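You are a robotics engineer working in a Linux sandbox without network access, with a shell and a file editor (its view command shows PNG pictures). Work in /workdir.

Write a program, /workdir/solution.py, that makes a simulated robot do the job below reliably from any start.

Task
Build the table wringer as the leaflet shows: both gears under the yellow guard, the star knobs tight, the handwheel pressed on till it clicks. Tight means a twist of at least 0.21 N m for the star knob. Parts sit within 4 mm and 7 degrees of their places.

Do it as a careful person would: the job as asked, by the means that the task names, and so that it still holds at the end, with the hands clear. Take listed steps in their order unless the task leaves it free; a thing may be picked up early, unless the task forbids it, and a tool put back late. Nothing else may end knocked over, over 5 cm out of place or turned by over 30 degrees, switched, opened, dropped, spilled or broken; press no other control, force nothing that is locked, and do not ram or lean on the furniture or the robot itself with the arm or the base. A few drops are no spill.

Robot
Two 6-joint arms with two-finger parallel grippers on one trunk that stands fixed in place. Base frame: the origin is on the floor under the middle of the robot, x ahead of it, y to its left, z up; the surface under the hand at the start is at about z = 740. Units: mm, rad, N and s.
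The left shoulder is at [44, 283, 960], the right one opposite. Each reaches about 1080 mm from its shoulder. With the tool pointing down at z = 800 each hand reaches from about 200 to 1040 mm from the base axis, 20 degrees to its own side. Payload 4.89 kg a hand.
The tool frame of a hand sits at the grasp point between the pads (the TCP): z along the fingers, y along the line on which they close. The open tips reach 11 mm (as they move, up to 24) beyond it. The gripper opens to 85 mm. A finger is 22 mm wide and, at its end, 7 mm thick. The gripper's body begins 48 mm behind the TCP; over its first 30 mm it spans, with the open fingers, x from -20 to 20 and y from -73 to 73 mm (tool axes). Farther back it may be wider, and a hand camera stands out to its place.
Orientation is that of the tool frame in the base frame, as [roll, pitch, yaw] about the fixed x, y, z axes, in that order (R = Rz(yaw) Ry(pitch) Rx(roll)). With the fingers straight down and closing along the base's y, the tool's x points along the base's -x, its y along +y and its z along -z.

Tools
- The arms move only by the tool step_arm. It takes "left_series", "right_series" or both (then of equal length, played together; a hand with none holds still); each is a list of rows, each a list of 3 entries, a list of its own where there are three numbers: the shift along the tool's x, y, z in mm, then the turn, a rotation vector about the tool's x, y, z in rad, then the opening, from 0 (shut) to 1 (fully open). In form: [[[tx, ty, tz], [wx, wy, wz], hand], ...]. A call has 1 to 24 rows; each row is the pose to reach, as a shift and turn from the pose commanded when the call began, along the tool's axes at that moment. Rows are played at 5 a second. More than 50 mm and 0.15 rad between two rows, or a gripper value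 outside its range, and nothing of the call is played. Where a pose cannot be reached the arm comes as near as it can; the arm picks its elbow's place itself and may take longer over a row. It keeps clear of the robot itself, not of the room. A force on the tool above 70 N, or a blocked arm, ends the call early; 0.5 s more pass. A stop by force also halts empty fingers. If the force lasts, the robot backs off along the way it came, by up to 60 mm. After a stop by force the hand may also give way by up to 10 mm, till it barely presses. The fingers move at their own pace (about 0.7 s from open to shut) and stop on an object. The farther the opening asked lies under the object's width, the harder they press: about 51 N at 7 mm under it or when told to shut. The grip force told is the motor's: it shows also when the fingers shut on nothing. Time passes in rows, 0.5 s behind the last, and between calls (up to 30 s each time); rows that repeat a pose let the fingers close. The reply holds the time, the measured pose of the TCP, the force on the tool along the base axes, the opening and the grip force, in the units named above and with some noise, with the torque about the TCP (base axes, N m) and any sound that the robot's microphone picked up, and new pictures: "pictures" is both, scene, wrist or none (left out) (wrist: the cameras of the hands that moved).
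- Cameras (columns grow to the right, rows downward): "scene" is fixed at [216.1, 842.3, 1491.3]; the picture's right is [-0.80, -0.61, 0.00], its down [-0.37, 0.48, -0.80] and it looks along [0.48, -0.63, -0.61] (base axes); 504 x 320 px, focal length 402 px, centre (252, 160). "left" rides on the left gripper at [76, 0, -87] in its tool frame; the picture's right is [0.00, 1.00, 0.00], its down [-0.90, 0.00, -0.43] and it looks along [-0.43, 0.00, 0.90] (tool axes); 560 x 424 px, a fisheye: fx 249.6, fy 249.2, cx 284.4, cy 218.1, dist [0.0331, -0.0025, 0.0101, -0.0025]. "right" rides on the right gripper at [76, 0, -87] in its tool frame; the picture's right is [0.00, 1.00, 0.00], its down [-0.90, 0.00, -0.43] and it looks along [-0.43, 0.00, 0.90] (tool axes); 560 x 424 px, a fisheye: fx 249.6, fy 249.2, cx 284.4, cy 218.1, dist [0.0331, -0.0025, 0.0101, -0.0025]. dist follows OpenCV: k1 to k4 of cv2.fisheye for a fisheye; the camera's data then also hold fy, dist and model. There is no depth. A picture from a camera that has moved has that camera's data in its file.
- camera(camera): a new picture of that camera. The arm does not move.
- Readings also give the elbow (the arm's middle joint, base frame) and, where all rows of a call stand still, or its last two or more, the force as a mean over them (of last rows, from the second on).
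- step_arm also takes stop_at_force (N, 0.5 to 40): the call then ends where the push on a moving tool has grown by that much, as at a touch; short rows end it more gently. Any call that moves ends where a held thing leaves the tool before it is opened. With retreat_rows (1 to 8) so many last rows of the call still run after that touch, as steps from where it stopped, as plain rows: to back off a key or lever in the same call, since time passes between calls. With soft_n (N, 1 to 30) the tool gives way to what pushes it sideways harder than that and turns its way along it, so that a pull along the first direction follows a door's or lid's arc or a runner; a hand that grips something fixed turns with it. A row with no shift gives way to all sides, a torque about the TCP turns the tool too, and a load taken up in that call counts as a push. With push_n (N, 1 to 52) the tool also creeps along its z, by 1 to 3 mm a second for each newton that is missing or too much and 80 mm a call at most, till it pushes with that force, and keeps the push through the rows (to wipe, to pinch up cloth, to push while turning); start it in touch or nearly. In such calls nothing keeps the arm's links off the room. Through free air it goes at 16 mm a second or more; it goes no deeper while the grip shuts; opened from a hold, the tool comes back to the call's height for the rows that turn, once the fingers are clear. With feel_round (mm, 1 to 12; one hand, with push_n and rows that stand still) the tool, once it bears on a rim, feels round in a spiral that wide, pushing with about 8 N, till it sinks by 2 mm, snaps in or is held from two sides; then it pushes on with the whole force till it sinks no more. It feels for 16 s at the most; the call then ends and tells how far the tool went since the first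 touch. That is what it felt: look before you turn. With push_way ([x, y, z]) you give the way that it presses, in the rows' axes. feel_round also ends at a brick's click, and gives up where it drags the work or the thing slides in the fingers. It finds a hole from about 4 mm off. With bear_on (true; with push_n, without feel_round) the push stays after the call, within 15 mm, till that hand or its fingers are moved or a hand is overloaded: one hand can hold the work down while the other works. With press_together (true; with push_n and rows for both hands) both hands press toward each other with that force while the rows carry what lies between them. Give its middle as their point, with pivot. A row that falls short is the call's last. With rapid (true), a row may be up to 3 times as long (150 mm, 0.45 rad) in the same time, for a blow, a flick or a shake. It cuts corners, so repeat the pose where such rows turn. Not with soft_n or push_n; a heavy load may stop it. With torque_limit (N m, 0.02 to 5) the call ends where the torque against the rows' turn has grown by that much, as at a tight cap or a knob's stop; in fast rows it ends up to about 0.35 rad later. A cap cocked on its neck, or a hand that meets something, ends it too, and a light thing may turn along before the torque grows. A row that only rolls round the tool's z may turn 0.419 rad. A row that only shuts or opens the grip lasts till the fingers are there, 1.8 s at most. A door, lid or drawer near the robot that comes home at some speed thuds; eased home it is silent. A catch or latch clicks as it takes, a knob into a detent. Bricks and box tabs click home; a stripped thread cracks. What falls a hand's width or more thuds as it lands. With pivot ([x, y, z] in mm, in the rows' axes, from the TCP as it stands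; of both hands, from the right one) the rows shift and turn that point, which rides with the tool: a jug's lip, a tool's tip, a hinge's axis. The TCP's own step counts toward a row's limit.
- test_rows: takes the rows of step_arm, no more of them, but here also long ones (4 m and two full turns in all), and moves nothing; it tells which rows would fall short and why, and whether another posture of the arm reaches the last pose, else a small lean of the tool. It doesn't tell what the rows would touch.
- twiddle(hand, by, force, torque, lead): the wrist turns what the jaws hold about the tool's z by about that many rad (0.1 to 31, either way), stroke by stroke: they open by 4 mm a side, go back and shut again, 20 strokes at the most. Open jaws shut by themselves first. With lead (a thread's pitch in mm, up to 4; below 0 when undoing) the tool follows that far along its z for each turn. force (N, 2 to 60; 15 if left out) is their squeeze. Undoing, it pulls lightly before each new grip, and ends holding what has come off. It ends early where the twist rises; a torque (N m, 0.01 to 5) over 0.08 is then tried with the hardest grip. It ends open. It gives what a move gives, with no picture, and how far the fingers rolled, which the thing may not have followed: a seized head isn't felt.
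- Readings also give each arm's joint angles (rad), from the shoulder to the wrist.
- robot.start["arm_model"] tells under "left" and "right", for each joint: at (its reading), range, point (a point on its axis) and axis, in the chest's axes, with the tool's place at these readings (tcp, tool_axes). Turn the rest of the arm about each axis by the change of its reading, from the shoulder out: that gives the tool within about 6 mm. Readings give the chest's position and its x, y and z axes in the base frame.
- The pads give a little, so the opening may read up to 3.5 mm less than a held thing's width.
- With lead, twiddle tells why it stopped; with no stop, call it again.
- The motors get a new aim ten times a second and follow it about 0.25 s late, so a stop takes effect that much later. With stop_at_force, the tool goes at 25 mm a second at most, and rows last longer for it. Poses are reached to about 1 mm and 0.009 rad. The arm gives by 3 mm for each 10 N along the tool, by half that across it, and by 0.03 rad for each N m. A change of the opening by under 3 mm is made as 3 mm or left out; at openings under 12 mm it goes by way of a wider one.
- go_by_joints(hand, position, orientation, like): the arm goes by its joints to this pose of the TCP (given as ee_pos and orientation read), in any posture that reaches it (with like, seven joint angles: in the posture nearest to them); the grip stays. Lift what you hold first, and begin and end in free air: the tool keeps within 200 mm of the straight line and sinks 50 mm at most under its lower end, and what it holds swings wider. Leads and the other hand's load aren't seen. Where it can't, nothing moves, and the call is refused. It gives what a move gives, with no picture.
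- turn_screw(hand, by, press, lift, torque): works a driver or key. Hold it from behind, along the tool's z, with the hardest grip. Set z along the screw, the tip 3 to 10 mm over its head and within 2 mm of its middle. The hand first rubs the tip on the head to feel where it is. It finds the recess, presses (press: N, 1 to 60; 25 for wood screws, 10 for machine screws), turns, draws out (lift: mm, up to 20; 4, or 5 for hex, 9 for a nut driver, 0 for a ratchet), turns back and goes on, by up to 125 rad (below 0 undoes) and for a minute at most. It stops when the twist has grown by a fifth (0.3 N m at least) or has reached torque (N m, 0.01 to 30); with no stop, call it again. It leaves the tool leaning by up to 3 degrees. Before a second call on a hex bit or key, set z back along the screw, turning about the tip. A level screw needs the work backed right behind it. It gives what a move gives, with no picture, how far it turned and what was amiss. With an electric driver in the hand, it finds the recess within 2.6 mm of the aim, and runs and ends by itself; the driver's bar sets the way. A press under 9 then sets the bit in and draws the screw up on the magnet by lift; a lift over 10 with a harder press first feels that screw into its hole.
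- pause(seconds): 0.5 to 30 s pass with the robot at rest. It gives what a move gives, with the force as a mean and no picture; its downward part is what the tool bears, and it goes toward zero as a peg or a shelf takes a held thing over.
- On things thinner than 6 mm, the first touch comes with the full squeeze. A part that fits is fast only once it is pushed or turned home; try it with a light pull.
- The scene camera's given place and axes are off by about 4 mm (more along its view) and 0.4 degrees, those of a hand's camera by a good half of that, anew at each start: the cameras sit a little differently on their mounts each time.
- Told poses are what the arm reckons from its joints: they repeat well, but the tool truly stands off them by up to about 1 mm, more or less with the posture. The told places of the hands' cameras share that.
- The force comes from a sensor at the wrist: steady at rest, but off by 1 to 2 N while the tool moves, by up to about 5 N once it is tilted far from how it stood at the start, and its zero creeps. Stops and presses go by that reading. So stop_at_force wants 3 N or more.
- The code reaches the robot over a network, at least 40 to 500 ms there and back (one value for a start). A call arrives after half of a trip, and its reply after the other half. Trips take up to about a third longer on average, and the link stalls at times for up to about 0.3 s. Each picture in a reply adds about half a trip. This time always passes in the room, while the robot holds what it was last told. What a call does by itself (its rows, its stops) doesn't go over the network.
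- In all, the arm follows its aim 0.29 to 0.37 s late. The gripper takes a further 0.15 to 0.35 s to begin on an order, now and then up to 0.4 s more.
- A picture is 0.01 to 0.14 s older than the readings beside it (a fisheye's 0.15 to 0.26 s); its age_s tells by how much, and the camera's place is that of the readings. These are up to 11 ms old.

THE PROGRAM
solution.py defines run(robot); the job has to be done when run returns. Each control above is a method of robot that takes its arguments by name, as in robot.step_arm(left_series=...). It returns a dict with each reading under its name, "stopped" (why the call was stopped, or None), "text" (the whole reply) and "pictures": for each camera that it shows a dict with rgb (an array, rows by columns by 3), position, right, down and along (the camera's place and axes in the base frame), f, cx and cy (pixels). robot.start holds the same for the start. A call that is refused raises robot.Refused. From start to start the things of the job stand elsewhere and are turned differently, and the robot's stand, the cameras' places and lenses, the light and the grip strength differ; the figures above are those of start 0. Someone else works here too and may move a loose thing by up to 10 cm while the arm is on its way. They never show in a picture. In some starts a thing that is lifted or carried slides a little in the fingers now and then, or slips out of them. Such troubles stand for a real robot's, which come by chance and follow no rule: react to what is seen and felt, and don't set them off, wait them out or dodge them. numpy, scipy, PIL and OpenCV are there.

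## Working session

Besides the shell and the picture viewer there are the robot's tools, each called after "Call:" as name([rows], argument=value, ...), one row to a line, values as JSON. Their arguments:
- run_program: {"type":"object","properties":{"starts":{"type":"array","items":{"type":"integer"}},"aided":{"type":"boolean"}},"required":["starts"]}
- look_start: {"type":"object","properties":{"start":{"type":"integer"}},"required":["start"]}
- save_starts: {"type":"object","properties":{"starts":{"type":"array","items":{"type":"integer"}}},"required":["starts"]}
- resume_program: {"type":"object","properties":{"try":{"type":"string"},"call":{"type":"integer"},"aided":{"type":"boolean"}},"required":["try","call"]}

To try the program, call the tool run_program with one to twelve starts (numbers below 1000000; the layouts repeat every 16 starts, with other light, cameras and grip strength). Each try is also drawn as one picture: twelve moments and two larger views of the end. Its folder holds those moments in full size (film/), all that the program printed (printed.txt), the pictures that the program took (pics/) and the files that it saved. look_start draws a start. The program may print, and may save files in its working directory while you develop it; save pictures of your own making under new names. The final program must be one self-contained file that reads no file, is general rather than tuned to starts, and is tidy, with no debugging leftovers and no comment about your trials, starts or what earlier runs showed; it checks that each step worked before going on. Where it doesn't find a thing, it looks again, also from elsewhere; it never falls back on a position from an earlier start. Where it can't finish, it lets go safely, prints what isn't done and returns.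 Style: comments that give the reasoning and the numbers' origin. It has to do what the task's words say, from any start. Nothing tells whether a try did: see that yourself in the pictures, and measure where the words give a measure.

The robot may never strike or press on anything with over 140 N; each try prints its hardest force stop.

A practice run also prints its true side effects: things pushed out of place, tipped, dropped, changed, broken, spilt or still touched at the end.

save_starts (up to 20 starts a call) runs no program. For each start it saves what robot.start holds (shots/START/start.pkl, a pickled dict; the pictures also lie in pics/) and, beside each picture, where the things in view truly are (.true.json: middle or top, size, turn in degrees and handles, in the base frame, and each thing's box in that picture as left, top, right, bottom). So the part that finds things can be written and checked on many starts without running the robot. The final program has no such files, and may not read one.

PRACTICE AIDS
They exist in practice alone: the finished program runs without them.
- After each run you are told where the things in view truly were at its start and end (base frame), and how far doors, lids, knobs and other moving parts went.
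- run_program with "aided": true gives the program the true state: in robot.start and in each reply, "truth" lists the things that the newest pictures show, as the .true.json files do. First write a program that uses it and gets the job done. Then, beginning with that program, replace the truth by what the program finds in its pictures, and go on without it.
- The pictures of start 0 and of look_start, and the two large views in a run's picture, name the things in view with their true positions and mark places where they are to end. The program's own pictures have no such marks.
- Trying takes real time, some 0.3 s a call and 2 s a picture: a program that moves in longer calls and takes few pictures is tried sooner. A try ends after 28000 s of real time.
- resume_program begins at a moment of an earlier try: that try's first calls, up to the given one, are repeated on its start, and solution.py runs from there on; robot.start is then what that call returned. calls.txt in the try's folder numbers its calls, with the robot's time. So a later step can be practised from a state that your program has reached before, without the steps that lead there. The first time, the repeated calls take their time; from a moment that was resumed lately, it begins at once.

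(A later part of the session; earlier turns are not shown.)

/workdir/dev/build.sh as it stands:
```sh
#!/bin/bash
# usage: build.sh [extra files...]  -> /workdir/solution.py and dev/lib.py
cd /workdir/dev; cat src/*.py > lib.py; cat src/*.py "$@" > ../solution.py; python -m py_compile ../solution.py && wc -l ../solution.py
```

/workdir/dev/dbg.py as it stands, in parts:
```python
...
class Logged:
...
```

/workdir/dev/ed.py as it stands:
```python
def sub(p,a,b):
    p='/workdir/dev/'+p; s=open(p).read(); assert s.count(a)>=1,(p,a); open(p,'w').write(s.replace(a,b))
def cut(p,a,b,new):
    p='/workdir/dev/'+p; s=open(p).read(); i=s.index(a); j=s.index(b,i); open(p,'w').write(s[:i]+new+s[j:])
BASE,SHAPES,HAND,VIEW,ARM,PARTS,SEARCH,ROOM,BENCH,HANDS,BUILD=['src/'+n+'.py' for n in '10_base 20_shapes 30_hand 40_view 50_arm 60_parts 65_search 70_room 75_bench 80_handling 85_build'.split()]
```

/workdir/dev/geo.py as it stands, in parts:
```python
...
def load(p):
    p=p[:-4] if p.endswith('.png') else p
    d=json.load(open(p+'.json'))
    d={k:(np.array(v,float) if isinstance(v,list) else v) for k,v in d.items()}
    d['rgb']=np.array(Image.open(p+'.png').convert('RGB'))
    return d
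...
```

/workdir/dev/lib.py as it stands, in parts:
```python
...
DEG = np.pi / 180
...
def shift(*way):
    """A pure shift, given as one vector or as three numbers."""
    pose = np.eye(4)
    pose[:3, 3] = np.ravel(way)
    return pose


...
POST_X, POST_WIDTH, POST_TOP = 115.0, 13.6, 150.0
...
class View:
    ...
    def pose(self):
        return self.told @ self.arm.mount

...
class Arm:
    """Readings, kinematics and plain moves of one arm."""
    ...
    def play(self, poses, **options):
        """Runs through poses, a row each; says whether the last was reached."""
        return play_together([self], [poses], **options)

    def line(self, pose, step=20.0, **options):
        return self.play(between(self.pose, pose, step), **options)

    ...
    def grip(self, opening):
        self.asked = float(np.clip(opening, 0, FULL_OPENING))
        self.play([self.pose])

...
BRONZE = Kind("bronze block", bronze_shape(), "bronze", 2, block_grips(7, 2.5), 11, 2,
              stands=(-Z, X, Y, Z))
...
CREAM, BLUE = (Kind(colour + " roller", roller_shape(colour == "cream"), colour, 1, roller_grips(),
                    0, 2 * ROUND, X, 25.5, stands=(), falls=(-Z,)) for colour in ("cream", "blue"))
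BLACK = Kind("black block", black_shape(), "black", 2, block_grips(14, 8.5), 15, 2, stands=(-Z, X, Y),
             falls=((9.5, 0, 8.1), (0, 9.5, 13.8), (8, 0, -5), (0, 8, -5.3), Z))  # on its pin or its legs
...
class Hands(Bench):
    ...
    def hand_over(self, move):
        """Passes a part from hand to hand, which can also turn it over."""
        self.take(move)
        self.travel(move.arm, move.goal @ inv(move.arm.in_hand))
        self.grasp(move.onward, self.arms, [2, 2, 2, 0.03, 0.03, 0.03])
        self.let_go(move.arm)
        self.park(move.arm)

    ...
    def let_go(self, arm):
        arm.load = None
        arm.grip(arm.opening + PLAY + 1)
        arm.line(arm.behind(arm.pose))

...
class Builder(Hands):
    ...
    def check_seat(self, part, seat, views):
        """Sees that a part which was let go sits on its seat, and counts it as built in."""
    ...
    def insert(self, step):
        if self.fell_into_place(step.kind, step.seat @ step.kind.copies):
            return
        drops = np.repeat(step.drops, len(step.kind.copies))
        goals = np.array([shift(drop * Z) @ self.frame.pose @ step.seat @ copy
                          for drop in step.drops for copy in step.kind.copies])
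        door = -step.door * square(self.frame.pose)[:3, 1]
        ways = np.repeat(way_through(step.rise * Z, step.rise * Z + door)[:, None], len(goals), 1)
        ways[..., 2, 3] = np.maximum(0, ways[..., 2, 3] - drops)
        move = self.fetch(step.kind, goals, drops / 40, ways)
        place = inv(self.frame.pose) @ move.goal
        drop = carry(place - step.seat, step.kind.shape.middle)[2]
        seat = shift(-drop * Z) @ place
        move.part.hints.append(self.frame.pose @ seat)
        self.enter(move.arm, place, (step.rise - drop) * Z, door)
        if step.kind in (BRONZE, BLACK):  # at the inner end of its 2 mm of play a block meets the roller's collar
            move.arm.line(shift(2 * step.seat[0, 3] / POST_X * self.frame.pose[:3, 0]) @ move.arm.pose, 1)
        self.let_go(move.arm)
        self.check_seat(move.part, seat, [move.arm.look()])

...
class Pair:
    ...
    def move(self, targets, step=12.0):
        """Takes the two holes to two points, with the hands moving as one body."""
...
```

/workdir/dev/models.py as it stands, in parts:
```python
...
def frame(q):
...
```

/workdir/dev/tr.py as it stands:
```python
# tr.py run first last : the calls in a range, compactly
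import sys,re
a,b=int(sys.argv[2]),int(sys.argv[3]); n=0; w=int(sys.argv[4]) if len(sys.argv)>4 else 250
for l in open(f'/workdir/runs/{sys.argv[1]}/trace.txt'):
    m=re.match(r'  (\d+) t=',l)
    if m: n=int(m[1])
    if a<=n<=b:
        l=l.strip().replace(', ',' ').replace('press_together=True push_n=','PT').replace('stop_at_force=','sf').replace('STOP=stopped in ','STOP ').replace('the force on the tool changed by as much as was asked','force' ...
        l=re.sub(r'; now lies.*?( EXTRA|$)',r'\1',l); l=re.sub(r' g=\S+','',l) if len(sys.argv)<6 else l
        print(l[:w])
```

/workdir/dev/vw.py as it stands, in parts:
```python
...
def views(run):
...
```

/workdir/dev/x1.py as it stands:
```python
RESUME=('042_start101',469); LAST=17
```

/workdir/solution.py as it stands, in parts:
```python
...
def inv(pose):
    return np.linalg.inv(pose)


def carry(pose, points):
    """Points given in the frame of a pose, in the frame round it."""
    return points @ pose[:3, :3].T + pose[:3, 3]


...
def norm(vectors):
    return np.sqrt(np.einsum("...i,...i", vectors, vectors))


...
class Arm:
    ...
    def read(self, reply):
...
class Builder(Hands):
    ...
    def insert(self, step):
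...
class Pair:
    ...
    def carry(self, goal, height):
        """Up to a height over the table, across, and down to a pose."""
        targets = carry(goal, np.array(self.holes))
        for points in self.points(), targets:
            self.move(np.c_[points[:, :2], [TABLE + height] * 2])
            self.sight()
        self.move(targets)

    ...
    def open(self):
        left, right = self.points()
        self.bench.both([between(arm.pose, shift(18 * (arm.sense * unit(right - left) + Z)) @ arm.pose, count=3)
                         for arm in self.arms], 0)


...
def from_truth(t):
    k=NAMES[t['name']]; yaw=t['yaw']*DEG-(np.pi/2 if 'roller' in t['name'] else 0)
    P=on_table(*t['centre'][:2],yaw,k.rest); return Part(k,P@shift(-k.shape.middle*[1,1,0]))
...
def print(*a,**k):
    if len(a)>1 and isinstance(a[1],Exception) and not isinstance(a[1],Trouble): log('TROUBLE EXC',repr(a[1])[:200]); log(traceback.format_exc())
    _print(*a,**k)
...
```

Call:
run_program(starts=[65,69,81,91,92,100], aided=true)

```text
start 65: the program ran to its end; ended at 408 s after 162 calls; force stops 0; side effects: none; picture: runs/044_start65/film.png
truly, at the start (base frame, mm): wringer frame middle [947.0, 87.0, 827.0], turned -84.0 degrees; drip pan middle [911.0, 349.0, 748.0], turned -2.0 degrees; bronze bearing block middle [858.0, 614.0, 750.0], turned 127.0 degrees; black pressure block middle [738.0, -425.0, 754.0], turned -90.0 degrees; red spring middle [884.0, 274.0, 750.0], turned 158.0 degrees; bronze bearing block middle [682.0, 223.0, 750.0], turned -94.0 degrees; black pressure block middle [870.0, -148.0, 754.0], turned -165.0 degrees; red spring middle [801.0, 285.0, 750.0], turned -180.0 degrees; cream roller middle [796.0, 14.0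, 766.0], turned 5.0 degrees; blue roller middle [731.0, 23.0, 766.0], turned 5.0 degrees; feed board middle [1024.0, -293.0, 756.0], turned -35.0 degrees; feed board middle [972.0, -367.0, 756.0], turned -35.0 degrees; yellow gear guard middle [782.0, 209.0, 784.0], turned 115.0 degrees; top bar middle [956.0, 475.0, 746.0], turned 6.0 degrees; star knob middle [737.0, 307.0, 749.0], turned 77.0 degrees; star knob middle [778.0, 480.0, 749.0], turned -175.0 degrees
truly, at the end (base frame, mm): wringer frame middle [913.0, 90.0, 827.0], turned -83.0 degrees; drip pan middle [914.0, 75.0, 762.0], turned 97.0 degrees; bronze bearing block middle [901.0, 189.0, 786.0], turned 97.0 degrees; black pressure block middle [738.0, -425.0, 754.0], turned -90.0 degrees; red spring middle [885.0, 273.0, 750.0], turned 156.0 degrees; bronze bearing block middle [929.0, -39.0, 786.0], turned -82.0 degrees; black pressure block middle [870.0, -148.0, 754.0], turned -165.0 degrees; red spring middle [801.0, 285.0, 750.0], turned -180.0 degrees; cream roller middle [915.0, 73.0, 804.0], turned 7.0 degrees; blue roller middle [731.0, 23.0, 766.0], turned 5.0 degrees; feed board middle [1024.0, -293.0, 756.0], turned -35.0 degrees; feed board middle [972.0, -367.0, 756.0], turned -35.0 degrees; yellow gear guard middle [689.0, 359.0, 784.0], turned 150.0 degrees; top bar middle [956.0, 475.0, 746.0], turned 6.0 degrees; star knob middle [737.0, 307.0, 749.0], turned 77.0 degrees; star knob middle [778.0, 480.0, 749.0], turned -175.0 degrees
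Trouble: the drip pan slipped out of the hand
jobs done 6 of 19

start 69: the program ran to its end; ended at 410 s after 195 calls; force stops 0; side effects: none; picture: runs/044_start69/film.png
truly, at the start (base frame, mm): wringer frame middle [989.0, -66.0, 827.0], turned -99.0 degrees; drip pan middle [969.0, 232.0, 748.0], turned 18.0 degrees; bronze bearing block middle [850.0, -30.0, 750.0], turned 38.0 degrees; black pressure block middle [846.0, -152.0, 754.0], turned 94.0 degrees; red spring middle [862.0, 120.0, 750.0], turned -12.0 degrees; bronze bearing block middle [725.0, 402.0, 750.0], turned 169.0 degrees; black pressure block middle [733.0, -419.0, 754.0], turned 34.0 degrees; red spring middle [957.0, 124.0, 750.0], turned -35.0 degrees; cream roller middle [765.0, -4.0, 766.0], turned -11.0 degrees; blue roller middle [704.0, 21.0, 766.0], turned -11.0 degrees; feed board middle [957.0, -347.0, 756.0], turned -9.0 degrees; feed board middle [943.0, -436.0, 756.0], turned -9.0 degrees; yellow gear guard middle [804.0, 453.0, 784.0], turned 109.0 degrees; top bar middle [915.0, 360.0, 746.0], turned -4.0 degrees; star knob middle [693.0, 214.0, 749.0], turned 23.0 degrees; star knob middle [668.0, 408.0, 749.0], turned -34.0 degrees
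truly, at the end (base frame, mm): wringer frame middle [900.0, 114.0, 827.0], turned -92.0 degrees; drip pan middle [898.0, 99.0, 762.0], turned -92.0 degrees; bronze bearing block middle [904.0, 214.0, 786.0], turned 89.0 degrees; black pressure block middle [822.0, -185.0, 754.0], turned 90.0 degrees; red spring middle [760.0, 205.0, 750.0], turned 1.0 degrees; bronze bearing block middle [894.0, -16.0, 786.0], turned 88.0 degrees; red spring middle [761.0, 265.0, 750.0], turned 23.0 degrees; cream roller middle [900.0, 97.0, 806.0], turned 0.0 degrees; blue roller middle [704.0, 21.0, 766.0], turned -11.0 degrees; feed board middle [957.0, -347.0, 756.0], turned -9.0 degrees; feed board middle [943.0, -436.0, 756.0], turned -9.0 degrees; yellow gear guard middle [804.0, 453.0, 784.0], turned 109.0 degrees; top bar middle [915.0, 360.0, 746.0], turned -4.0 degrees; star knob middle [693.0, 214.0, 749.0], turned 23.0 degrees; star knob middle [668.0, 408.0, 749.0], turned -34.0 degrees; red handwheel middle [738.0, -305.0, 793.0], turned -173.0 degrees
jobs done 6 of 19

start 81: the program ran to its end; ended at 315 s after 148 calls; force stops 0; side effects: none; picture: runs/044_start81/film.png
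truly, at the start (base frame, mm): wringer frame middle [947.0, 87.0, 827.0], turned -84.0 degrees; drip pan middle [911.0, 349.0, 748.0], turned -2.0 degrees; bronze bearing block middle [858.0, 614.0, 750.0], turned 127.0 degrees; black pressure block middle [738.0, -425.0, 754.0], turned -90.0 degrees; red spring middle [884.0, 274.0, 750.0], turned 158.0 degrees; bronze bearing block middle [682.0, 223.0, 750.0], turned -94.0 degrees; black pressure block middle [870.0, -148.0, 754.0], turned -165.0 degrees; red spring middle [801.0, 285.0, 750.0], turned -180.0 degrees; cream roller middle [796.0, 14.0, 766.0], turned 5.0 degrees; blue roller middle [731.0, 23.0, 766.0], turned 5.0 degrees; feed board middle [1024.0, -293.0, 756.0], turned -35.0 degrees; feed board middle [972.0, -367.0, 756.0], turned -35.0 degrees; yellow gear guard middle [782.0, 209.0, 784.0], turned 115.0 degrees; top bar middle [956.0, 475.0, 746.0], turned 6.0 degrees; star knob middle [737.0, 307.0, 749.0], turned 77.0 degrees; star knob middle [778.0, 480.0, 749.0], turned -175.0 degrees
truly, at the end (base frame, mm): wringer frame middle [909.0, 90.0, 827.0], turned -84.0 degrees; drip pan middle [910.0, 75.0, 762.0], turned 97.0 degrees; bronze bearing block middle [923.0, -39.0, 786.0], turned 96.0 degrees; black pressure block middle [738.0, -425.0, 754.0], turned -90.0 degrees; red spring middle [884.0, 274.0, 750.0], turned 158.0 degrees; bronze bearing block middle [898.0, 189.0, 786.0], turned -83.0 degrees; black pressure block middle [870.0, -148.0, 754.0], turned -165.0 degrees; red spring middle [801.0, 285.0, 750.0], turned -180.0 degrees; cream roller middle [911.0, 72.0, 804.0], turned 6.0 degrees; blue roller middle [731.0, 23.0, 766.0], turned 5.0 degrees; feed board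 middle [1024.0, -293.0, 756.0], turned -35.0 degrees; feed board middle [972.0, -367.0, 756.0], turned -35.0 degrees; yellow gear guard middle [688.0, 359.0, 784.0], turned 150.0 degrees; top bar middle [956.0, 475.0, 746.0], turned 6.0 degrees; star knob middle [737.0, 307.0, 749.0], turned 77.0 degrees; star knob middle [778.0, 480.0, 749.0], turned -175.0 degrees
jobs done 6 of 19

start 91: the program ran to its end; ended at 307 s after 124 calls; force stops 0; side effects: none; picture: runs/044_start91/film.png
truly, at the start (base frame, mm): wringer frame middle [907.0, 83.0, 827.0], turned -104.0 degrees; drip pan middle [714.0, 391.0, 748.0], turned -14.0 degrees; bronze bearing block middle [942.0, 340.0, 750.0], turned 108.0 degrees; black pressure block middle [615.0, -291.0, 754.0], turned -131.0 degrees; red spring middle [970.0, 275.0, 750.0], turned -127.0 degrees; bronze bearing block middle [652.0, 628.0, 750.0], turned 95.0 degrees; black pressure block middle [708.0, -434.0, 754.0], turned -69.0 degrees; red spring middle [804.0, 656.0, 750.0], turned 48.0 degrees; cream roller middle [746.0, 97.0, 766.0], turned -1.0 degrees; blue roller middle [682.0, 112.0, 766.0], turned -1.0 degrees; feed board middle [934.0, -234.0, 756.0], turned 23.0 degrees; feed board middle [969.0, -317.0, 756.0], turned 23.0 degrees; yellow gear guard middle [986.0, 476.0, 784.0], turned -106.0 degrees; top bar middle [812.0, 515.0, 746.0], turned -7.0 degrees; star knob middle [621.0, 532.0, 749.0], turned -137.0 degrees; star knob middle [681.0, 303.0, 749.0], turned 121.0 degrees
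truly, at the end (base frame, mm): wringer frame middle [877.0, 89.0, 827.0], turned -94.0 degrees; drip pan middle [875.0, 74.0, 762.0], turned 86.0 degrees; bronze bearing block middle [884.0, 189.0, 786.0], turned 86.0 degrees; black pressure block middle [615.0, -291.0, 754.0], turned -131.0 degrees; red spring middle [970.0, 275.0, 750.0], turned -127.0 degrees; bronze bearing block middle [867.0, -41.0, 786.0], turned 86.0 degrees; black pressure block middle [708.0, -434.0, 754.0], turned -69.0 degrees; cream roller middle [875.0, 72.0, 804.0], turned -4.0 degrees; blue roller middle [684.0, 112.0, 766.0], turned 179.0 degrees; feed board middle [934.0, -234.0, 756.0], turned 23.0 degrees; feed board middle [969.0, -317.0, 756.0], turned 23.0 degrees; yellow gear guard middle [986.0, 476.0, 784.0], turned -106.0 degrees; top bar middle [812.0, 515.0, 746.0], turned -7.0 degrees; star knob middle [621.0, 532.0, 749.0], turned -137.0 degrees; star knob middle [681.0, 303.0, 749.0], turned 121.0 degrees; red handwheel middle [682.0, -195.0, 793.0], turned -155.0 degrees
jobs done 6 of 19

start 92: the program ran to its end; ended at 329 s after 147 calls; force stops 0; side effects: none; picture: runs/044_start92/film.png
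truly, at the start (base frame, mm): wringer frame middle [889.0, -110.0, 827.0], turned -83.0 degrees; drip pan middle [917.0, 264.0, 748.0], turned 3.0 degrees; bronze bearing block middle [823.0, 107.0, 750.0], turned 35.0 degrees; black pressure block middle [676.0, -475.0, 754.0], turned 50.0 degrees; red spring middle [769.0, 199.0, 750.0], turned -76.0 degrees; bronze bearing block middle [835.0, 344.0, 750.0], turned 152.0 degrees; black pressure block middle [667.0, -207.0, 754.0], turned 62.0 degrees; red spring middle [762.0, 245.0, 750.0], turned 62.0 degrees; cream roller middle [735.0, 21.0, 766.0], turned 3.0 degrees; blue roller middle [670.0, 31.0, 766.0], turned 3.0 degrees; feed board middle [904.0, -363.0, 756.0], turned 24.0 degrees; feed board middle [941.0, -446.0, 756.0], turned 24.0 degrees; yellow gear guard middle [1079.0, 155.0, 784.0], turned -42.0 degrees; top bar middle [829.0, 472.0, 746.0], turned -161.0 degrees; star knob middle [650.0, 234.0, 749.0], turned 179.0 degrees; star knob middle [653.0, 349.0, 749.0], turned -50.0 degrees
truly, at the end (base frame, mm): wringer frame middle [854.0, 17.0, 827.0], turned -84.0 degrees; drip pan middle [856.0, 3.0, 762.0], turned -84.0 degrees; black pressure block middle [676.0, -475.0, 754.0], turned 50.0 degrees; red spring middle [769.0, 199.0, 750.0], turned -76.0 degrees; bronze bearing block middle [843.0, 118.0, 786.0], turned 96.0 degrees; black pressure block middle [667.0, -207.0, 754.0], turned 62.0 degrees; red spring middle [762.0, 245.0, 750.0], turned 62.0 degrees; cream roller middle [855.0, 0.0, 804.0], turned 6.0 degrees; blue roller middle [670.0, 31.0, 766.0], turned 3.0 degrees; feed board middle [904.0, -363.0, 756.0], turned 24.0 degrees; feed board middle [941.0, -446.0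, 756.0], turned 24.0 degrees; yellow gear guard middle [1079.0, 155.0, 784.0], turned -42.0 degrees; top bar middle [829.0, 472.0, 746.0], turned -161.0 degrees; star knob middle [650.0, 234.0, 749.0], turned 179.0 degrees; star knob middle [653.0, 349.0, 749.0], turned -50.0 degrees; red handwheel middle [710.0, -344.0, 793.0], turned -172.0 degrees
jobs done 6 of 19

start 100: the program ran to its end; ended at 306 s after 139 calls; force stops 0; side effects: none; picture: runs/044_start100/film.png
truly, at the start (base frame, mm): wringer frame middle [895.0, 31.0, 827.0], turned -99.0 degrees; drip pan middle [961.0, 342.0, 748.0], turned 177.0 degrees; bronze bearing block middle [735.0, 399.0, 750.0], turned 171.0 degrees; black pressure block middle [630.0, -407.0, 754.0], turned -43.0 degrees; red spring middle [733.0, 256.0, 750.0], turned 53.0 degrees; bronze bearing block middle [814.0, 340.0, 750.0], turned -141.0 degrees; black pressure block middle [701.0, -410.0, 754.0], turned 72.0 degrees; red spring middle [649.0, 347.0, 750.0], turned -118.0 degrees; cream roller middle [729.0, 39.0, 766.0], turned 10.0 degrees; blue roller middle [663.0, 42.0, 766.0], turned 10.0 degrees; feed board middle [896.0, -251.0, 756.0], turned 20.0 degrees; feed board middle [927.0, -335.0, 756.0], turned 20.0 degrees; yellow gear guard middle [809.0, 265.0, 784.0], turned 151.0 degrees; top bar middle [781.0, 526.0, 746.0], turned 26.0 degrees; star knob middle [669.0, 260.0, 749.0], turned -27.0 degrees; star knob middle [1014.0, 415.0, 749.0], turned -14.0 degrees
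truly, at the end (base frame, mm): wringer frame middle [862.0, 66.0, 827.0], turned -92.0 degrees; drip pan middle [861.0, 50.0, 762.0], turned 88.0 degrees; bronze bearing block middle [858.0, -64.0, 786.0], turned 88.0 degrees; black pressure block middle [630.0, -407.0, 754.0], turned -43.0 degrees; red spring middle [733.0, 256.0, 750.0], turned 53.0 degrees; bronze bearing block middle [865.0, 166.0, 786.0], turned -91.0 degrees; black pressure block middle [701.0, -410.0, 754.0], turned 72.0 degrees; red spring middle [649.0, 347.0, 750.0], turned -118.0 degrees; cream roller middle [861.0, 49.0, 804.0], turned -2.0 degrees; blue roller middle [664.0, 42.0, 766.0], turned 10.0 degrees; feed board middle [896.0, -251.0, 756.0], turned 20.0 degrees; feed board middle [927.0, -335.0, 756.0], turned 20.0 degrees; yellow gear guard middle [809.0, 265.0, 784.0], turned 151.0 degrees; top bar middle [781.0, 526.0, 746.0], turned 26.0 degrees; star knob middle [669.0, 260.0, 749.0], turned -27.0 degrees; star knob middle [1014.0, 415.0, 749.0], turned -14.0 degrees
jobs done 6 of 19
```

```bash
cd /workdir/dev; grep -n "JOB\|TRUTH\|SLIDE\|MOVE bronze\|MOVE cream" ../runs/044_start69/trace.txt | cut -c1-200; python tr.py 044_start69 183 196 250; cat crop.py
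```

```text
1:JOB 0 finding the parts call 0 t 0 cpu 0
46:JOB 1 placing the frame call 41 t 97.2 cpu 28
76: MOVE bronze block left cost 1.9 from [849.6, -30.7, 740.0, 0.0, -0.0, 37.5] to [672.1, -185.4, 740.0, -0.0, 0.0, 60.0] leans 20 20 skew 0
143:JOB 2 bronze block call 127 t 259.6 cpu 50
145: MOVE bronze block left cost 4.0 from [672.9, -185.5, 740.0, -0.0, 0.0, 60.0] to [903.8, 213.9, 796.5, 0.0, 0.0, 87.9] leans 50 50 skew 0
158: SLIDE bronze block True [-0.5, -0.4, -1.3, -0.2, 0.2, 0.2]
163: TRUTH bronze bearing block [-0.24  0.35  0.08] tilt 0
164:JOB 3 bronze block call 143 t 292.2 cpu 52
165: MOVE bronze block left cost 4.1 from [724.5, 400.2, 740.0, -0.0, -0.0, -10.8] to [895.4, -16.1, 842.0, -0.1, 0.0, -92.1] leans 20 20 skew 0
179: SLIDE bronze block True [-0.3, -0.6, -1.7, 2.1, -0.6, 0.6]
184: TRUTH bronze bearing block [-0.29  0.25 -0.16] tilt 0
185:JOB 4 drip pan call 159 t 343.2 cpu 54
210: SLIDE drip pan True [-0.0, 0.5, 0.7, 0.1, 0.7, -0.1]
214: TRUTH drip pan [-0.94  0.59  0.43] tilt 0
215:JOB 5 cream roller call 176 t 379.2 cpu 60
216: MOVE cream roller left cost 0.1 from [765.0, -2.8, 765.5, 0.0, 0.0, -100.5] to [897.4, 98.1, 804.6, 11.6, -12.0, -91.1] leans 0 15 skew 0
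233: SLIDE cream roller True [0.8, 0.3, 0.4, 0.2, 0.2, -0.0]
237: TRUTH cream roller [-1.5   1.48  1.  ] tilt 91
183 t=391.0 travel<bring_over l8 p=[893.1 97.6 954.7] f=[-0.1 -0.9 -4.4] o=35.6
FIT sight_load cream roller [184] 0.79 d=[0.8 0.1 0.4 0.0 -0.1 0.1]
FIT measure frame [184] 0.73 d=[0.0 1.2 -0.0 -0.0 -0.0 -0.6]
185 t=392.7 slide_in<enter l1 p=[895.7 99.6 953.0] f=[0.5 -0.5 -4.2] o=35.6 m=[0.04 0.1 0.03]
186 t=393.7 slide_in<enter l1 p=[894.4 99.6 947.7] f=[0.6 -0.6 -4.0] o=35.6 m=[0.06 0.13 0.03]
187 t=394.8 thread_roller<slide_in l2 p=[894.7 99.6 912.4] f=[0.1 -0.8 -4.1] o=35.6 m=[0.08 0.05 0.04]
188 t=396.0 thread_roller<slide_in l2 p=[895.3 99.1 905.8] f=[1.8 -0.3 -0.5] o=35.6 m=[0.41 0.08 -0.08]
189 t=396.9 thread_roller<slide_in l1 p=[894.4 98.5 909.7] f=[0.5 -0.1 -4.5] o=35.6 m=[-0.01 0.1 0.01]
190 t=398.1 thread_roller<slide_in l2 p=[895.0 98.6 903.9] f=[0.6 -0.2 -3.5] o=35.6 m=[0.0 0.15 0.03]
191 t=402.3 slide_in<enter l9 sf10 p=[895.0 98.6 818.9] f=[2.7 -4.1 0.4] o=35.6 m=[0.28 0.08 0.06]
SLIDE cream roller True [0.8 0.3 0.4 0.2 0.2 -0.0]
192 t=404.5 grip<let_go l1 p=[895.0 98.6 819.0] f=[0.1 -0.9 0.7] o=48.0
193 t=406.0 let_go<insert l4 p=[877.5 100.4 880.2] f=[0.9 -0.8 0.7] o=48.0
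SITS cream roller True
TRUTH cream roller [-1.5   1.48  1.  ] tilt 91
195 t=410.3 travel<park l16 p=[521.2 500.8 1039.2] f=[0.0 -0.2 0.6] o=48.0
# crop.py run x,y,z calls [half] [colour]: close crops round a point (and the colour's mask)
from vw import *
V=views(sys.argv[1]); p=np.array(eval(sys.argv[2]),float); cs=eval(sys.argv[3]+','); h=int(sys.argv[4]) if len(sys.argv)>4 else 45; ims=[];ms=[]
for v in V:
    if v.call in cs:
        c=v.pixels(p[None])[0]; f=lambda im:cv2.resize(cv2.getRectSubPix(im,(2*h,2*h),tuple(c.round())),(270,270),interpolation=cv2.INTER_CUBIC)[::-1,::-1].copy()
        a=f((255*(v.rgb/255.)**.65).astype(np.uint8)); cv2.putText(a,str(v.call),(5,20),0,.6,(255,255,0),1); ims.append(a)
        if len(sys.argv)>5: ms.append(f(255*np.uint8(np.dstack([v.coloured(k) for k in (sys.argv[5].split(',')*3)[:3]]))))
save(grid(ims+ms,len(ims) if ms else min(6,len(ims))))
```

```bash
cd /workdir/dev; python vw.py 044_start69 194 3 >/dev/null
```

```text
(no output)
```

View /workdir/view/a.png

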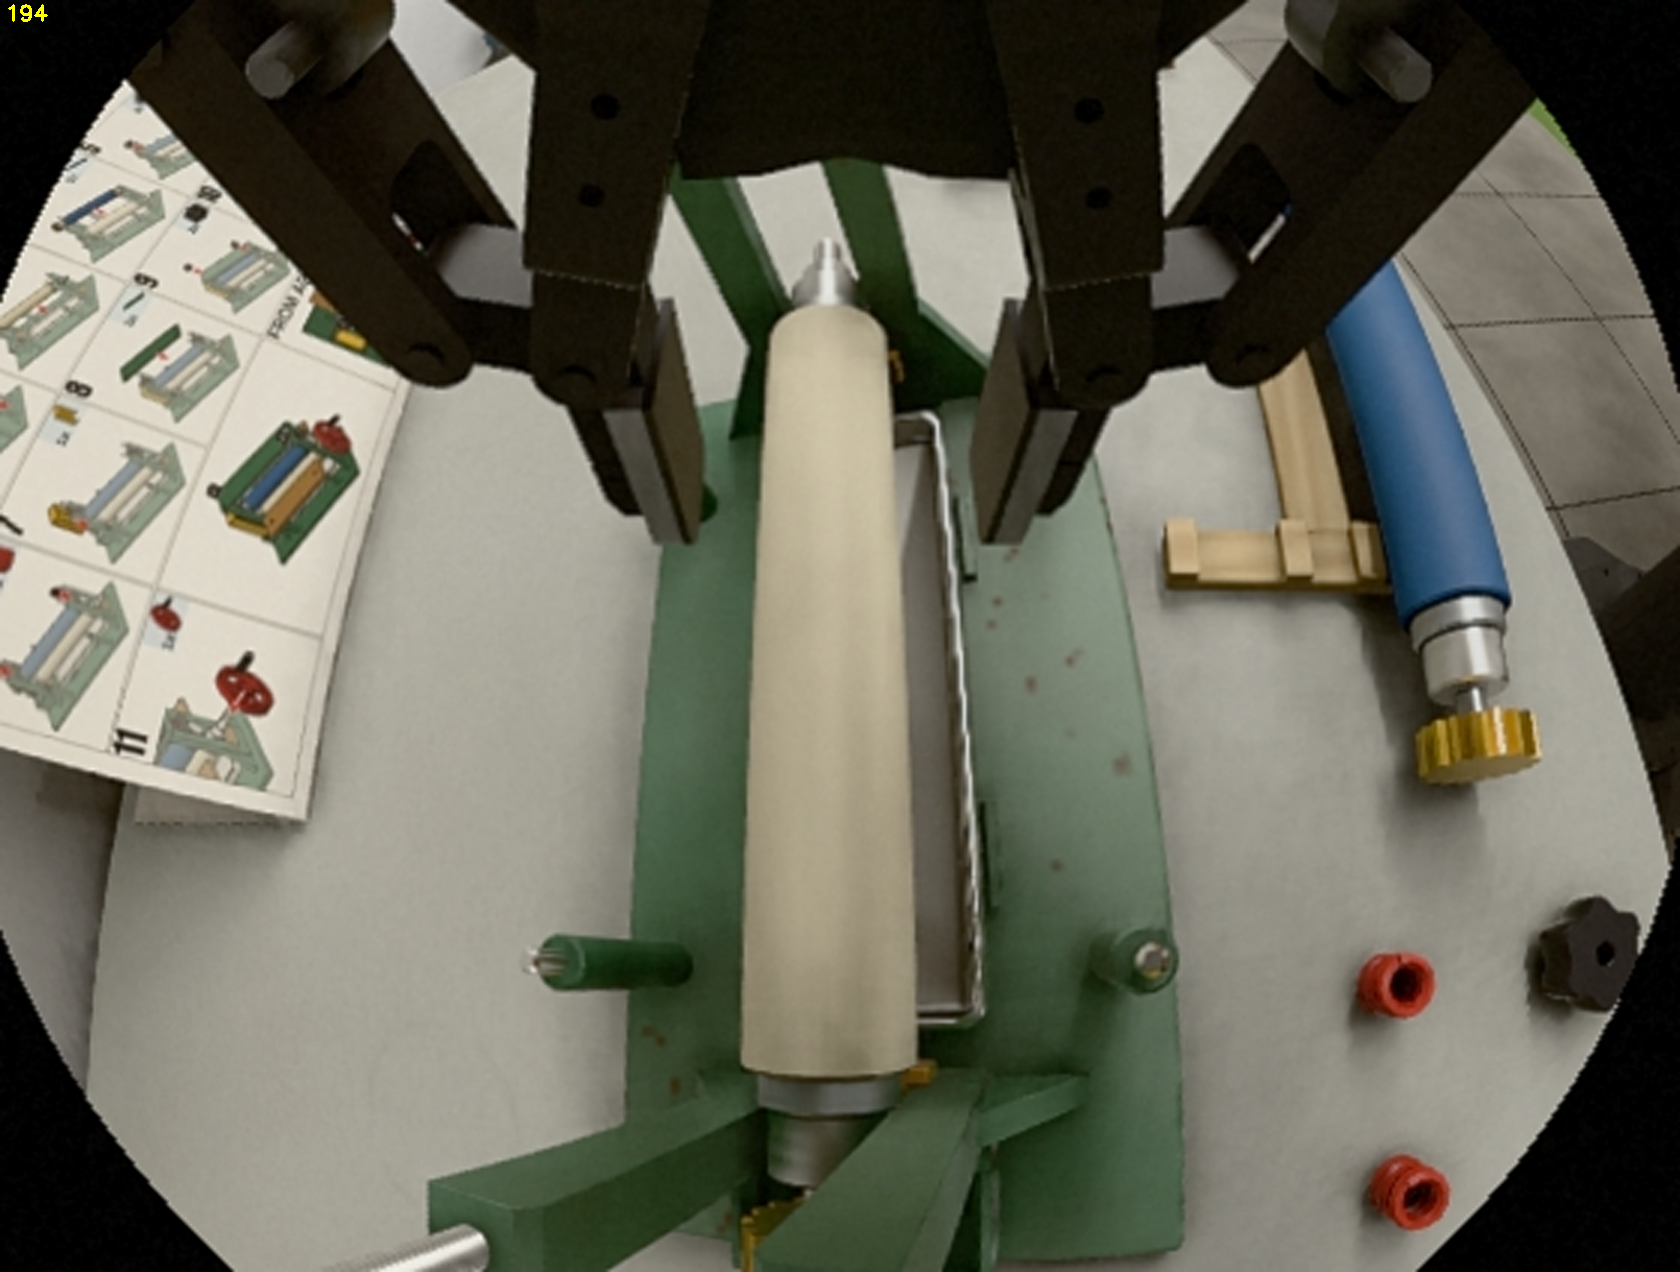

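```bash
cd /workdir/dev; cat > e.py <<'E'
from ed import *
cut(BUILD,'''        if step.kind in (BRONZE, BLACK):''','''        self.let_go(move.arm)
        self.check_seat(move.part, seat''','''        along = self.frame.pose[:3, 0]
        if step.kind is BLACK:  # at the inner end of its play it would sit askew on the roller's collar
            move.arm.line(shift(2 * step.seat[0, 3] / POST_X * along) @ move.arm.pose, 1)
        if step.kind is CREAM:  # likewise a collar may stand on a block's edge; a nudge each way lets it down
            move.arm.play([shift(2.5 * np.sin(angle) * along - 2 * Z) @ move.arm.pose
                           for angle in np.linspace(0, 2 * np.pi, 13)])
''')
E
python e.py; echo "RESUME=('044_start69',176); LAST=6" > x1.py; ./build.sh dbg.py x1.py
```

```text
2792 ../solution.py
```

Call:
resume_program(try="044_start69", call=176, aided=true)

```text
start 69: the program ran to its end; ended at 422 s after 20 calls; force stops 0; side effects: none; picture: runs/045_start69/film.png
truly, at the start (base frame, mm): wringer frame middle [989.0, -66.0, 827.0], turned -99.0 degrees; drip pan middle [969.0, 232.0, 748.0], turned 18.0 degrees; bronze bearing block middle [850.0, -30.0, 750.0], turned 38.0 degrees; black pressure block middle [846.0, -152.0, 754.0], turned 94.0 degrees; red spring middle [862.0, 120.0, 750.0], turned -12.0 degrees; bronze bearing block middle [725.0, 402.0, 750.0], turned 169.0 degrees; black pressure block middle [733.0, -419.0, 754.0], turned 34.0 degrees; red spring middle [957.0, 124.0, 750.0], turned -35.0 degrees; cream roller middle [765.0, -4.0, 766.0], turned -11.0 degrees; blue roller middle [704.0, 21.0, 766.0], turned -11.0 degrees; feed board middle [957.0, -347.0, 756.0], turned -9.0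 degrees; feed board middle [943.0, -436.0, 756.0], turned -9.0 degrees; yellow gear guard middle [804.0, 453.0, 784.0], turned 109.0 degrees; top bar middle [915.0, 360.0, 746.0], turned -4.0 degrees; star knob middle [693.0, 214.0, 749.0], turned 23.0 degrees; star knob middle [668.0, 408.0, 749.0], turned -34.0 degrees
truly, at the end (base frame, mm): wringer frame middle [900.0, 114.0, 827.0], turned -92.0 degrees; drip pan middle [898.0, 99.0, 762.0], turned -92.0 degrees; bronze bearing block middle [904.0, 214.0, 786.0], turned 89.0 degrees; black pressure block middle [822.0, -185.0, 754.0], turned 90.0 degrees; red spring middle [760.0, 205.0, 750.0], turned 1.0 degrees; bronze bearing block middle [895.0, -16.0, 786.0], turned 88.0 degrees; red spring middle [761.0, 265.0, 750.0], turned 23.0 degrees; cream roller middle [900.0, 97.0, 806.0], turned 0.0 degrees; blue roller middle [704.0, 21.0, 766.0], turned -11.0 degrees; feed board middle [957.0, -347.0, 756.0], turned -9.0 degrees; feed board middle [943.0, -436.0, 756.0], turned -9.0 degrees; yellow gear guard middle [804.0, 453.0, 784.0], turned 109.0 degrees; top bar middle [915.0, 360.0, 746.0], turned -4.0 degrees; star knob middle [693.0, 214.0, 749.0], turned 23.0 degrees; star knob middle [668.0, 408.0, 749.0], turned -34.0 degrees; red handwheel middle [738.0, -305.0, 793.0], turned -173.0 degrees
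jobs done 6 of 19
```

```bash
cd /workdir/dev; python tr.py 045_start69 186 199 250
```

```text
186 t=393.3 slide_in<enter l1 p=[895.8 98.0 947.8] f=[0.0 -0.3 -3.6] o=36.0 m=[0.01 0.05 0.03]
187 t=394.4 thread_roller<slide_in l2 p=[894.3 97.2 913.1] f=[0.5 -0.7 -3.4] o=36.0 m=[0.07 0.13 0.03]
188 t=395.6 thread_roller<slide_in l2 p=[894.4 97.9 904.1] f=[0.8 -0.5 -2.9] o=36.0 m=[0.1 0.09 -0.07]
189 t=396.9 slide_in<enter l9 sf10 p=[895.1 98.0 901.7] f=[0.7 -0.5 -4.0] o=36.0 m=[0.06 0.11 -0.01] STOP row 2 (left hand): force
190 t=409.6 push<slide_in l2 push_n=10 feel_round=4 p=[895.3 97.9 829.4] f=[2.1 -2.4 -1.6] o=36.0 m=[0.29 -0.08 -0.4]
191 t=410.9 slide_in<enter l2 sf10 p=[895.1 98.1 819.3] f=[4.0 -0.3 2.8] o=36.0 m=[-0.24 0.05 -0.36]
SLIDE cream roller True [0.1 0.7 0.3 0.4 -0.9 0.1]
192 t=414.2 insert<attempt l13 p=[895.1 98.0 819.3] f=[1.4 -1.6 6.7] o=36.0
193 t=416.4 grip<let_go l1 p=[895.1 98.0 819.4] f=[0.7 -0.1 1.1] o=48.0
194 t=417.9 let_go<insert l4 p=[877.2 99.1 877.4] f=[0.6 -0.6 0.8] o=48.0
SITS cream roller True
TRUTH cream roller [-1.85  1.74  0.91] tilt 91
196 t=422.1 travel<park l16 p=[520.7 499.8 1040.9] f=[0.6 -0.1 0.4] o=48.0
```

```bash
cd /workdir/dev; cat > t.py <<'E'
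import sys,glob,pickle,os,re; sys.path.insert(0,'/workdir')
from solution import *
N=[]
for r in sorted(glob.glob('/workdir/runs/0[234]*_*')):
    if not os.path.exists(r+'/views.pkl'): continue
    tr=open(r+'/trace.txt').read()
    try: V=pickle.load(open(r+'/views.pkl','rb'))
    except Exception: continue
    seq=[]
    for v in V:
        T=v.get('truth') or []
        F=[t for t in T if t['name']=='wringer frame']; C=[t for t in T if t['name']=='cream roller']
        if not F or not C: continue
        P=from_truth(F[0]).pose; d=carry(inv(P),np.array(C[0]['centre']))-carry(shift(0,0,65),CREAM.shape.middle)
        if norm(d)<8:
            s=(int(round(d[2])),C[0]['tilt'],round((C[0]['yaw']-F[0]['yaw']+45)%90-45))
            if not seq or seq[-1][1]!=s: seq.append((v['call'],s,d[:2].round(1).tolist()))
    if seq:
        if any(s[1][0]>-1 for s in seq): print(r[-12:],seq[:5])
        else: N.append(seq[0][2]+[seq[0][1][2]])
print(np.mean(N,0),np.std(N,0),len(N)); print(C)
E
python t.py
```

```text
/037_start61 [(130, (1, 91, 1), [-1.5, 0.3])]
/040_start65 [(332, (1, 89, 1), [0.6, -0.2]), (347, (-1, 90, 0), [-1.4, 0.0])]
/040_start68 [(290, (0, 90, 0), [-0.5, -0.7])]
/040_start69 [(667, (1, 91, 0), [-1.5, -0.4]), (1228, (0, 90, 0), [-0.5, -0.4]), (1350, (-1, 90, 0), [-0.5, -0.4])]
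/041_start81 [(189, (1, 91, 1), [-1.5, -0.7]), (237, (1, 91, 2), [-1.4, 0.3]), (403, (0, 91, 2), [-0.3, 1.2]), (473, (-1, 90, 0), [-0.5, -0.8])]
/041_start91 [(119, (1, 91, 1), [-1.5, 0.1]), (153, (-1, 90, 0), [-1.5, 0.1])]
042_start100 [(148, (1, 91, 0), [-0.5, 0.3]), (170, (1, 91, 1), [-0.5, 0.3]), (294, (-1, 90, 0), [-0.5, 0.3])]
/042_start92 [(132, (1, 91, 2), [-1.4, 0.6]), (148, (0, 91, 2), [-1.4, 0.6]), (163, (0, 91, 3), [-1.4, 0.6]), (316, (0, 90, 2), [-0.4, 0.5])]
/044_start69 [(194, (1, 91, 2), [-0.5, 0.6])]
/045_start69 [(195, (1, 91, 2), [-0.5, 0.6])]
[-0.28 -0.04  0.02] [0.84 0.53 0.15] 46
[{'name': 'cream roller', 'centre': [900.0, 97.0, 806.0], 'size': [36.0, 36.0, 295.0], 'yaw': 0.0, 'tilt': 91, 'foot_top_z': [782.0, 829.0]}]
```

```bash
cd /workdir/dev; cat > x5.py <<'E'
def run(robot):
    r=Logged(robot); a=Arm(r,'left'); a.asked=0
    along=np.array([np.cos(-92*DEG),np.sin(-92*DEG),0]); P=a.pose; last=P
    def go(d,dz,look=False):
        nonlocal last
        T=shift(d*along+dz*Z)@P; a.play([T]*3,origin=last); last=T
        s=''
        if look:
            r.camera(camera='left'); s=[(t['centre'],t['tilt'],t['foot_top_z']) for t in r.truth if t['name'] in('cream roller','bronze bearing block')]
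        print(d,dz,((a.pose-P)[:3,3]@np.c_[along,Z]).round(1),'f',a.force,'m',a.moment,s)
    go(0,0,1)
    for d in 1,2,3,4,5: go(d,0,d in(3,5))
    go(5,-2,1)
    for d in 3,1,-1,-3: go(d,-2,d==-3)
E
./build.sh dbg.py x5.py
```

```text
2805 ../solution.py
```

Call:
resume_program(try="044_start69", call=191, aided=true)

```text
start 69: the program ran to its end; ended at 418 s after 16 calls; force stops 0; side effects: tw lower is still touched; picture: runs/046_start69/film.png
truly, at the start (base frame, mm): wringer frame middle [989.0, -66.0, 827.0], turned -99.0 degrees; drip pan middle [969.0, 232.0, 748.0], turned 18.0 degrees; bronze bearing block middle [850.0, -30.0, 750.0], turned 38.0 degrees; black pressure block middle [846.0, -152.0, 754.0], turned 94.0 degrees; red spring middle [862.0, 120.0, 750.0], turned -12.0 degrees; bronze bearing block middle [725.0, 402.0, 750.0], turned 169.0 degrees; black pressure block middle [733.0, -419.0, 754.0], turned 34.0 degrees; red spring middle [957.0, 124.0, 750.0], turned -35.0 degrees; cream roller middle [765.0, -4.0, 766.0], turned -11.0 degrees; blue roller middle [704.0, 21.0, 766.0], turned -11.0 degrees; feed board middle [957.0, -347.0, 756.0], turned -9.0 degrees; feed board middle [943.0, -436.0, 756.0], turned -9.0 degrees; yellow gear guard middle [804.0, 453.0, 784.0], turned 109.0 degrees; top bar middle [915.0, 360.0, 746.0], turned -4.0 degrees; star knob middle [693.0, 214.0, 749.0], turned 23.0 degrees; star knob middle [668.0, 408.0, 749.0], turned -34.0 degrees
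truly, at the end (base frame, mm): wringer frame middle [900.0, 114.0, 827.0], turned -92.0 degrees; drip pan middle [898.0, 99.0, 762.0], turned -92.0 degrees; bronze bearing block middle [904.0, 214.0, 786.0], turned 88.0 degrees; black pressure block middle [822.0, -185.0, 754.0], turned 90.0 degrees; red spring middle [760.0, 205.0, 750.0], turned 1.0 degrees; bronze bearing block middle [895.0, -15.0, 786.0], turned 88.0 degrees; red spring middle [761.0, 265.0, 750.0], turned 23.0 degrees; cream roller middle [899.0, 97.0, 804.0], turned -2.0 degrees; blue roller middle [704.0, 21.0, 766.0], turned -11.0 degrees; feed board middle [957.0, -347.0, 756.0], turned -9.0 degrees; feed board middle [943.0, -436.0, 756.0], turned -9.0 degrees; yellow gear guard middle [804.0, 453.0, 784.0], turned 109.0 degrees; top bar middle [915.0, 360.0, 746.0], turned -4.0 degrees; star knob middle [693.0, 214.0, 749.0], turned 23.0 degrees; star knob middle [668.0, 408.0, 749.0], turned -34.0 degrees; red handwheel middle [738.0, -305.0, 793.0], turned -173.0 degrees
0 0 [0. 0.] f [ 2.8 -4.  -0.3] m [0.23 0.06 0.04] [([904.0, 214.0, 786.0], 0, [776.0, 796.0]), ([894.0, -16.0, 786.0], 0, [776.0, 796.0]), ([899.0, 97.0, 806.0], 91, [782.0, 830.0])]
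1 0 [0. 0.] f [2.9 0.4 0.6] m [ 0.13  0.06 -0.01] 
2 0 [ 1.3 -1.1] f [ 0.6 -0.4 -2.2] m [-0.16  0.17  0.02] 
3 0 [ 1.3 -1.1] f [ 2.5  1.4 -2.4] m [-0.17  0.12 -0.01] [([904.0, 214.0, 786.0], 0, [776.0, 796.0]), ([894.0, -17.0, 786.0], 0, [776.0, 796.0]), ([899.0, 96.0, 805.0], 90, [782.0, 827.0])]
4 0 [ 1.7 -1.1] f [ 1.7  4.4 -2.4] m [-0.14  0.1  -0.01] 
5 0 [ 1.7 -1. ] f [-1.5  7.1 -1.9] m [-0.15  0.09 -0.05] [([904.0, 214.0, 786.0], 0, [776.0, 796.0]), ([894.0, -17.0, 786.0], 0, [776.0, 796.0]), ([899.0, 95.0, 805.0], 90, [782.0, 827.0])]
5 -2 [ 1.7 -1.2] f [-2.4  6.6  1.3] m [-0.59  0.07 -0.2 ] [([904.0, 214.0, 786.0], 0, [776.0, 796.0]), ([895.0, -17.0, 786.0], 0, [776.0, 796.0]), ([899.0, 95.0, 805.0], 90, [782.0, 827.0])]
3 -2 [ 1.7 -1.2] f [2.2 4.7 1.2] m [-0.08  0.06  0.15] 
1 -2 [ 1.7 -1.2] f [ 1.2 -3.3  2.3] m [-0.07  0.05  0.13] 
-1 -2 [ 0.9 -1.2] f [ 1.8 -4.2  2.7] m [-0.15  0.06  0.08] 
-3 -2 [-0.2 -1.1] f [ 2.5 -6.7  2.5] m [-0.09 -0.01  0.11] [([904.0, 214.0, 786.0], 0, [776.0, 796.0]), ([895.0, -15.0, 786.0], 0, [776.0, 796.0]), ([899.0, 97.0, 804.0], 90, [782.0, 827.0])]
```

```bash
cd /workdir/dev; cat > e.py <<'E'
from ed import *
sub(BUILD,'''shift(2.5 * np.sin(angle) * along - 2 * Z) @ move.arm.pose
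                           for angle in np.linspace(0, 2 * np.pi, 13)])''','''shift(5 * np.sin(angle) * along - Z) @ move.arm.pose
                           for angle in np.linspace(0, 2 * np.pi, 17)])''')
E
python e.py; cat > x5.py <<'E'
def run(robot):
    r=Logged(robot); a=Arm(r,'left'); a.asked=0
    along=np.array([np.cos(-92*DEG),np.sin(-92*DEG),0])
    def show(): r.camera(camera='left'); print(a.pose[:3,3],a.force,a.moment,[(t['centre'],t['tilt'],t['foot_top_z']) for t in r.truth if t['name'] in('cream roller',)])
    show(); a.play([shift(5*np.sin(x)*along-Z)@a.pose for x in np.linspace(0,2*np.pi,17)]); show(); a.grip(48); a.line(shift(60*Z)@a.pose); show()
E
./build.sh dbg.py x5.py
```

```text
2796 ../solution.py
```

Call:
resume_program(try="045_start69", call=191, aided=true)

```text
start 69: the program ran to its end; ended at 419 s after 6 calls; force stops 0; side effects: none; picture: runs/047_start69/film.png
truly, at the start (base frame, mm): wringer frame middle [989.0, -66.0, 827.0], turned -99.0 degrees; drip pan middle [969.0, 232.0, 748.0], turned 18.0 degrees; bronze bearing block middle [850.0, -30.0, 750.0], turned 38.0 degrees; black pressure block middle [846.0, -152.0, 754.0], turned 94.0 degrees; red spring middle [862.0, 120.0, 750.0], turned -12.0 degrees; bronze bearing block middle [725.0, 402.0, 750.0], turned 169.0 degrees; black pressure block middle [733.0, -419.0, 754.0], turned 34.0 degrees; red spring middle [957.0, 124.0, 750.0], turned -35.0 degrees; cream roller middle [765.0, -4.0, 766.0], turned -11.0 degrees; blue roller middle [704.0, 21.0, 766.0], turned -11.0 degrees; feed board middle [957.0, -347.0, 756.0], turned -9.0 degrees; feed board middle [943.0, -436.0, 756.0], turned -9.0 degrees; yellow gear guard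 middle [804.0, 453.0, 784.0], turned 109.0 degrees; top bar middle [915.0, 360.0, 746.0], turned -4.0 degrees; star knob middle [693.0, 214.0, 749.0], turned 23.0 degrees; star knob middle [668.0, 408.0, 749.0], turned -34.0 degrees
truly, at the end (base frame, mm): wringer frame middle [900.0, 114.0, 827.0], turned -92.0 degrees; drip pan middle [898.0, 99.0, 762.0], turned -92.0 degrees; bronze bearing block middle [904.0, 214.0, 786.0], turned 88.0 degrees; black pressure block middle [822.0, -185.0, 754.0], turned 90.0 degrees; red spring middle [760.0, 205.0, 750.0], turned 1.0 degrees; bronze bearing block middle [894.0, -15.0, 786.0], turned 88.0 degrees; red spring middle [761.0, 265.0, 750.0], turned 23.0 degrees; cream roller middle [899.0, 97.0, 804.0], turned -2.0 degrees; blue roller middle [704.0, 21.0, 766.0], turned -11.0 degrees; feed board middle [957.0, -347.0, 756.0], turned -9.0 degrees; feed board middle [943.0, -436.0, 756.0], turned -9.0 degrees; yellow gear guard middle [804.0, 453.0, 784.0], turned 109.0 degrees; top bar middle [915.0, 360.0, 746.0], turned -4.0 degrees; star knob middle [693.0, 214.0, 749.0], turned 23.0 degrees; star knob middle [668.0, 408.0, 749.0], turned -34.0 degrees; red handwheel middle [738.0, -305.0, 793.0], turned -173.0 degrees
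[895.3  98.1 819.2] [ 4.  -0.3  2.8] [-0.24  0.05 -0.36] [([899.0, 97.0, 806.0], 91, [782.0, 829.0])]
[894.9  98.3 818.2] [ 1.8 -1.6  3.6] [-0.15 -0.03 -0.33] [([899.0, 97.0, 804.0], 90, [782.0, 827.0])]
[894.7  98.1 874.7] [ 0.2 -0.1  0.3] [0.01 0.04 0.01] [([899.0, 97.0, 804.0], 90, [782.0, 827.0])]
```

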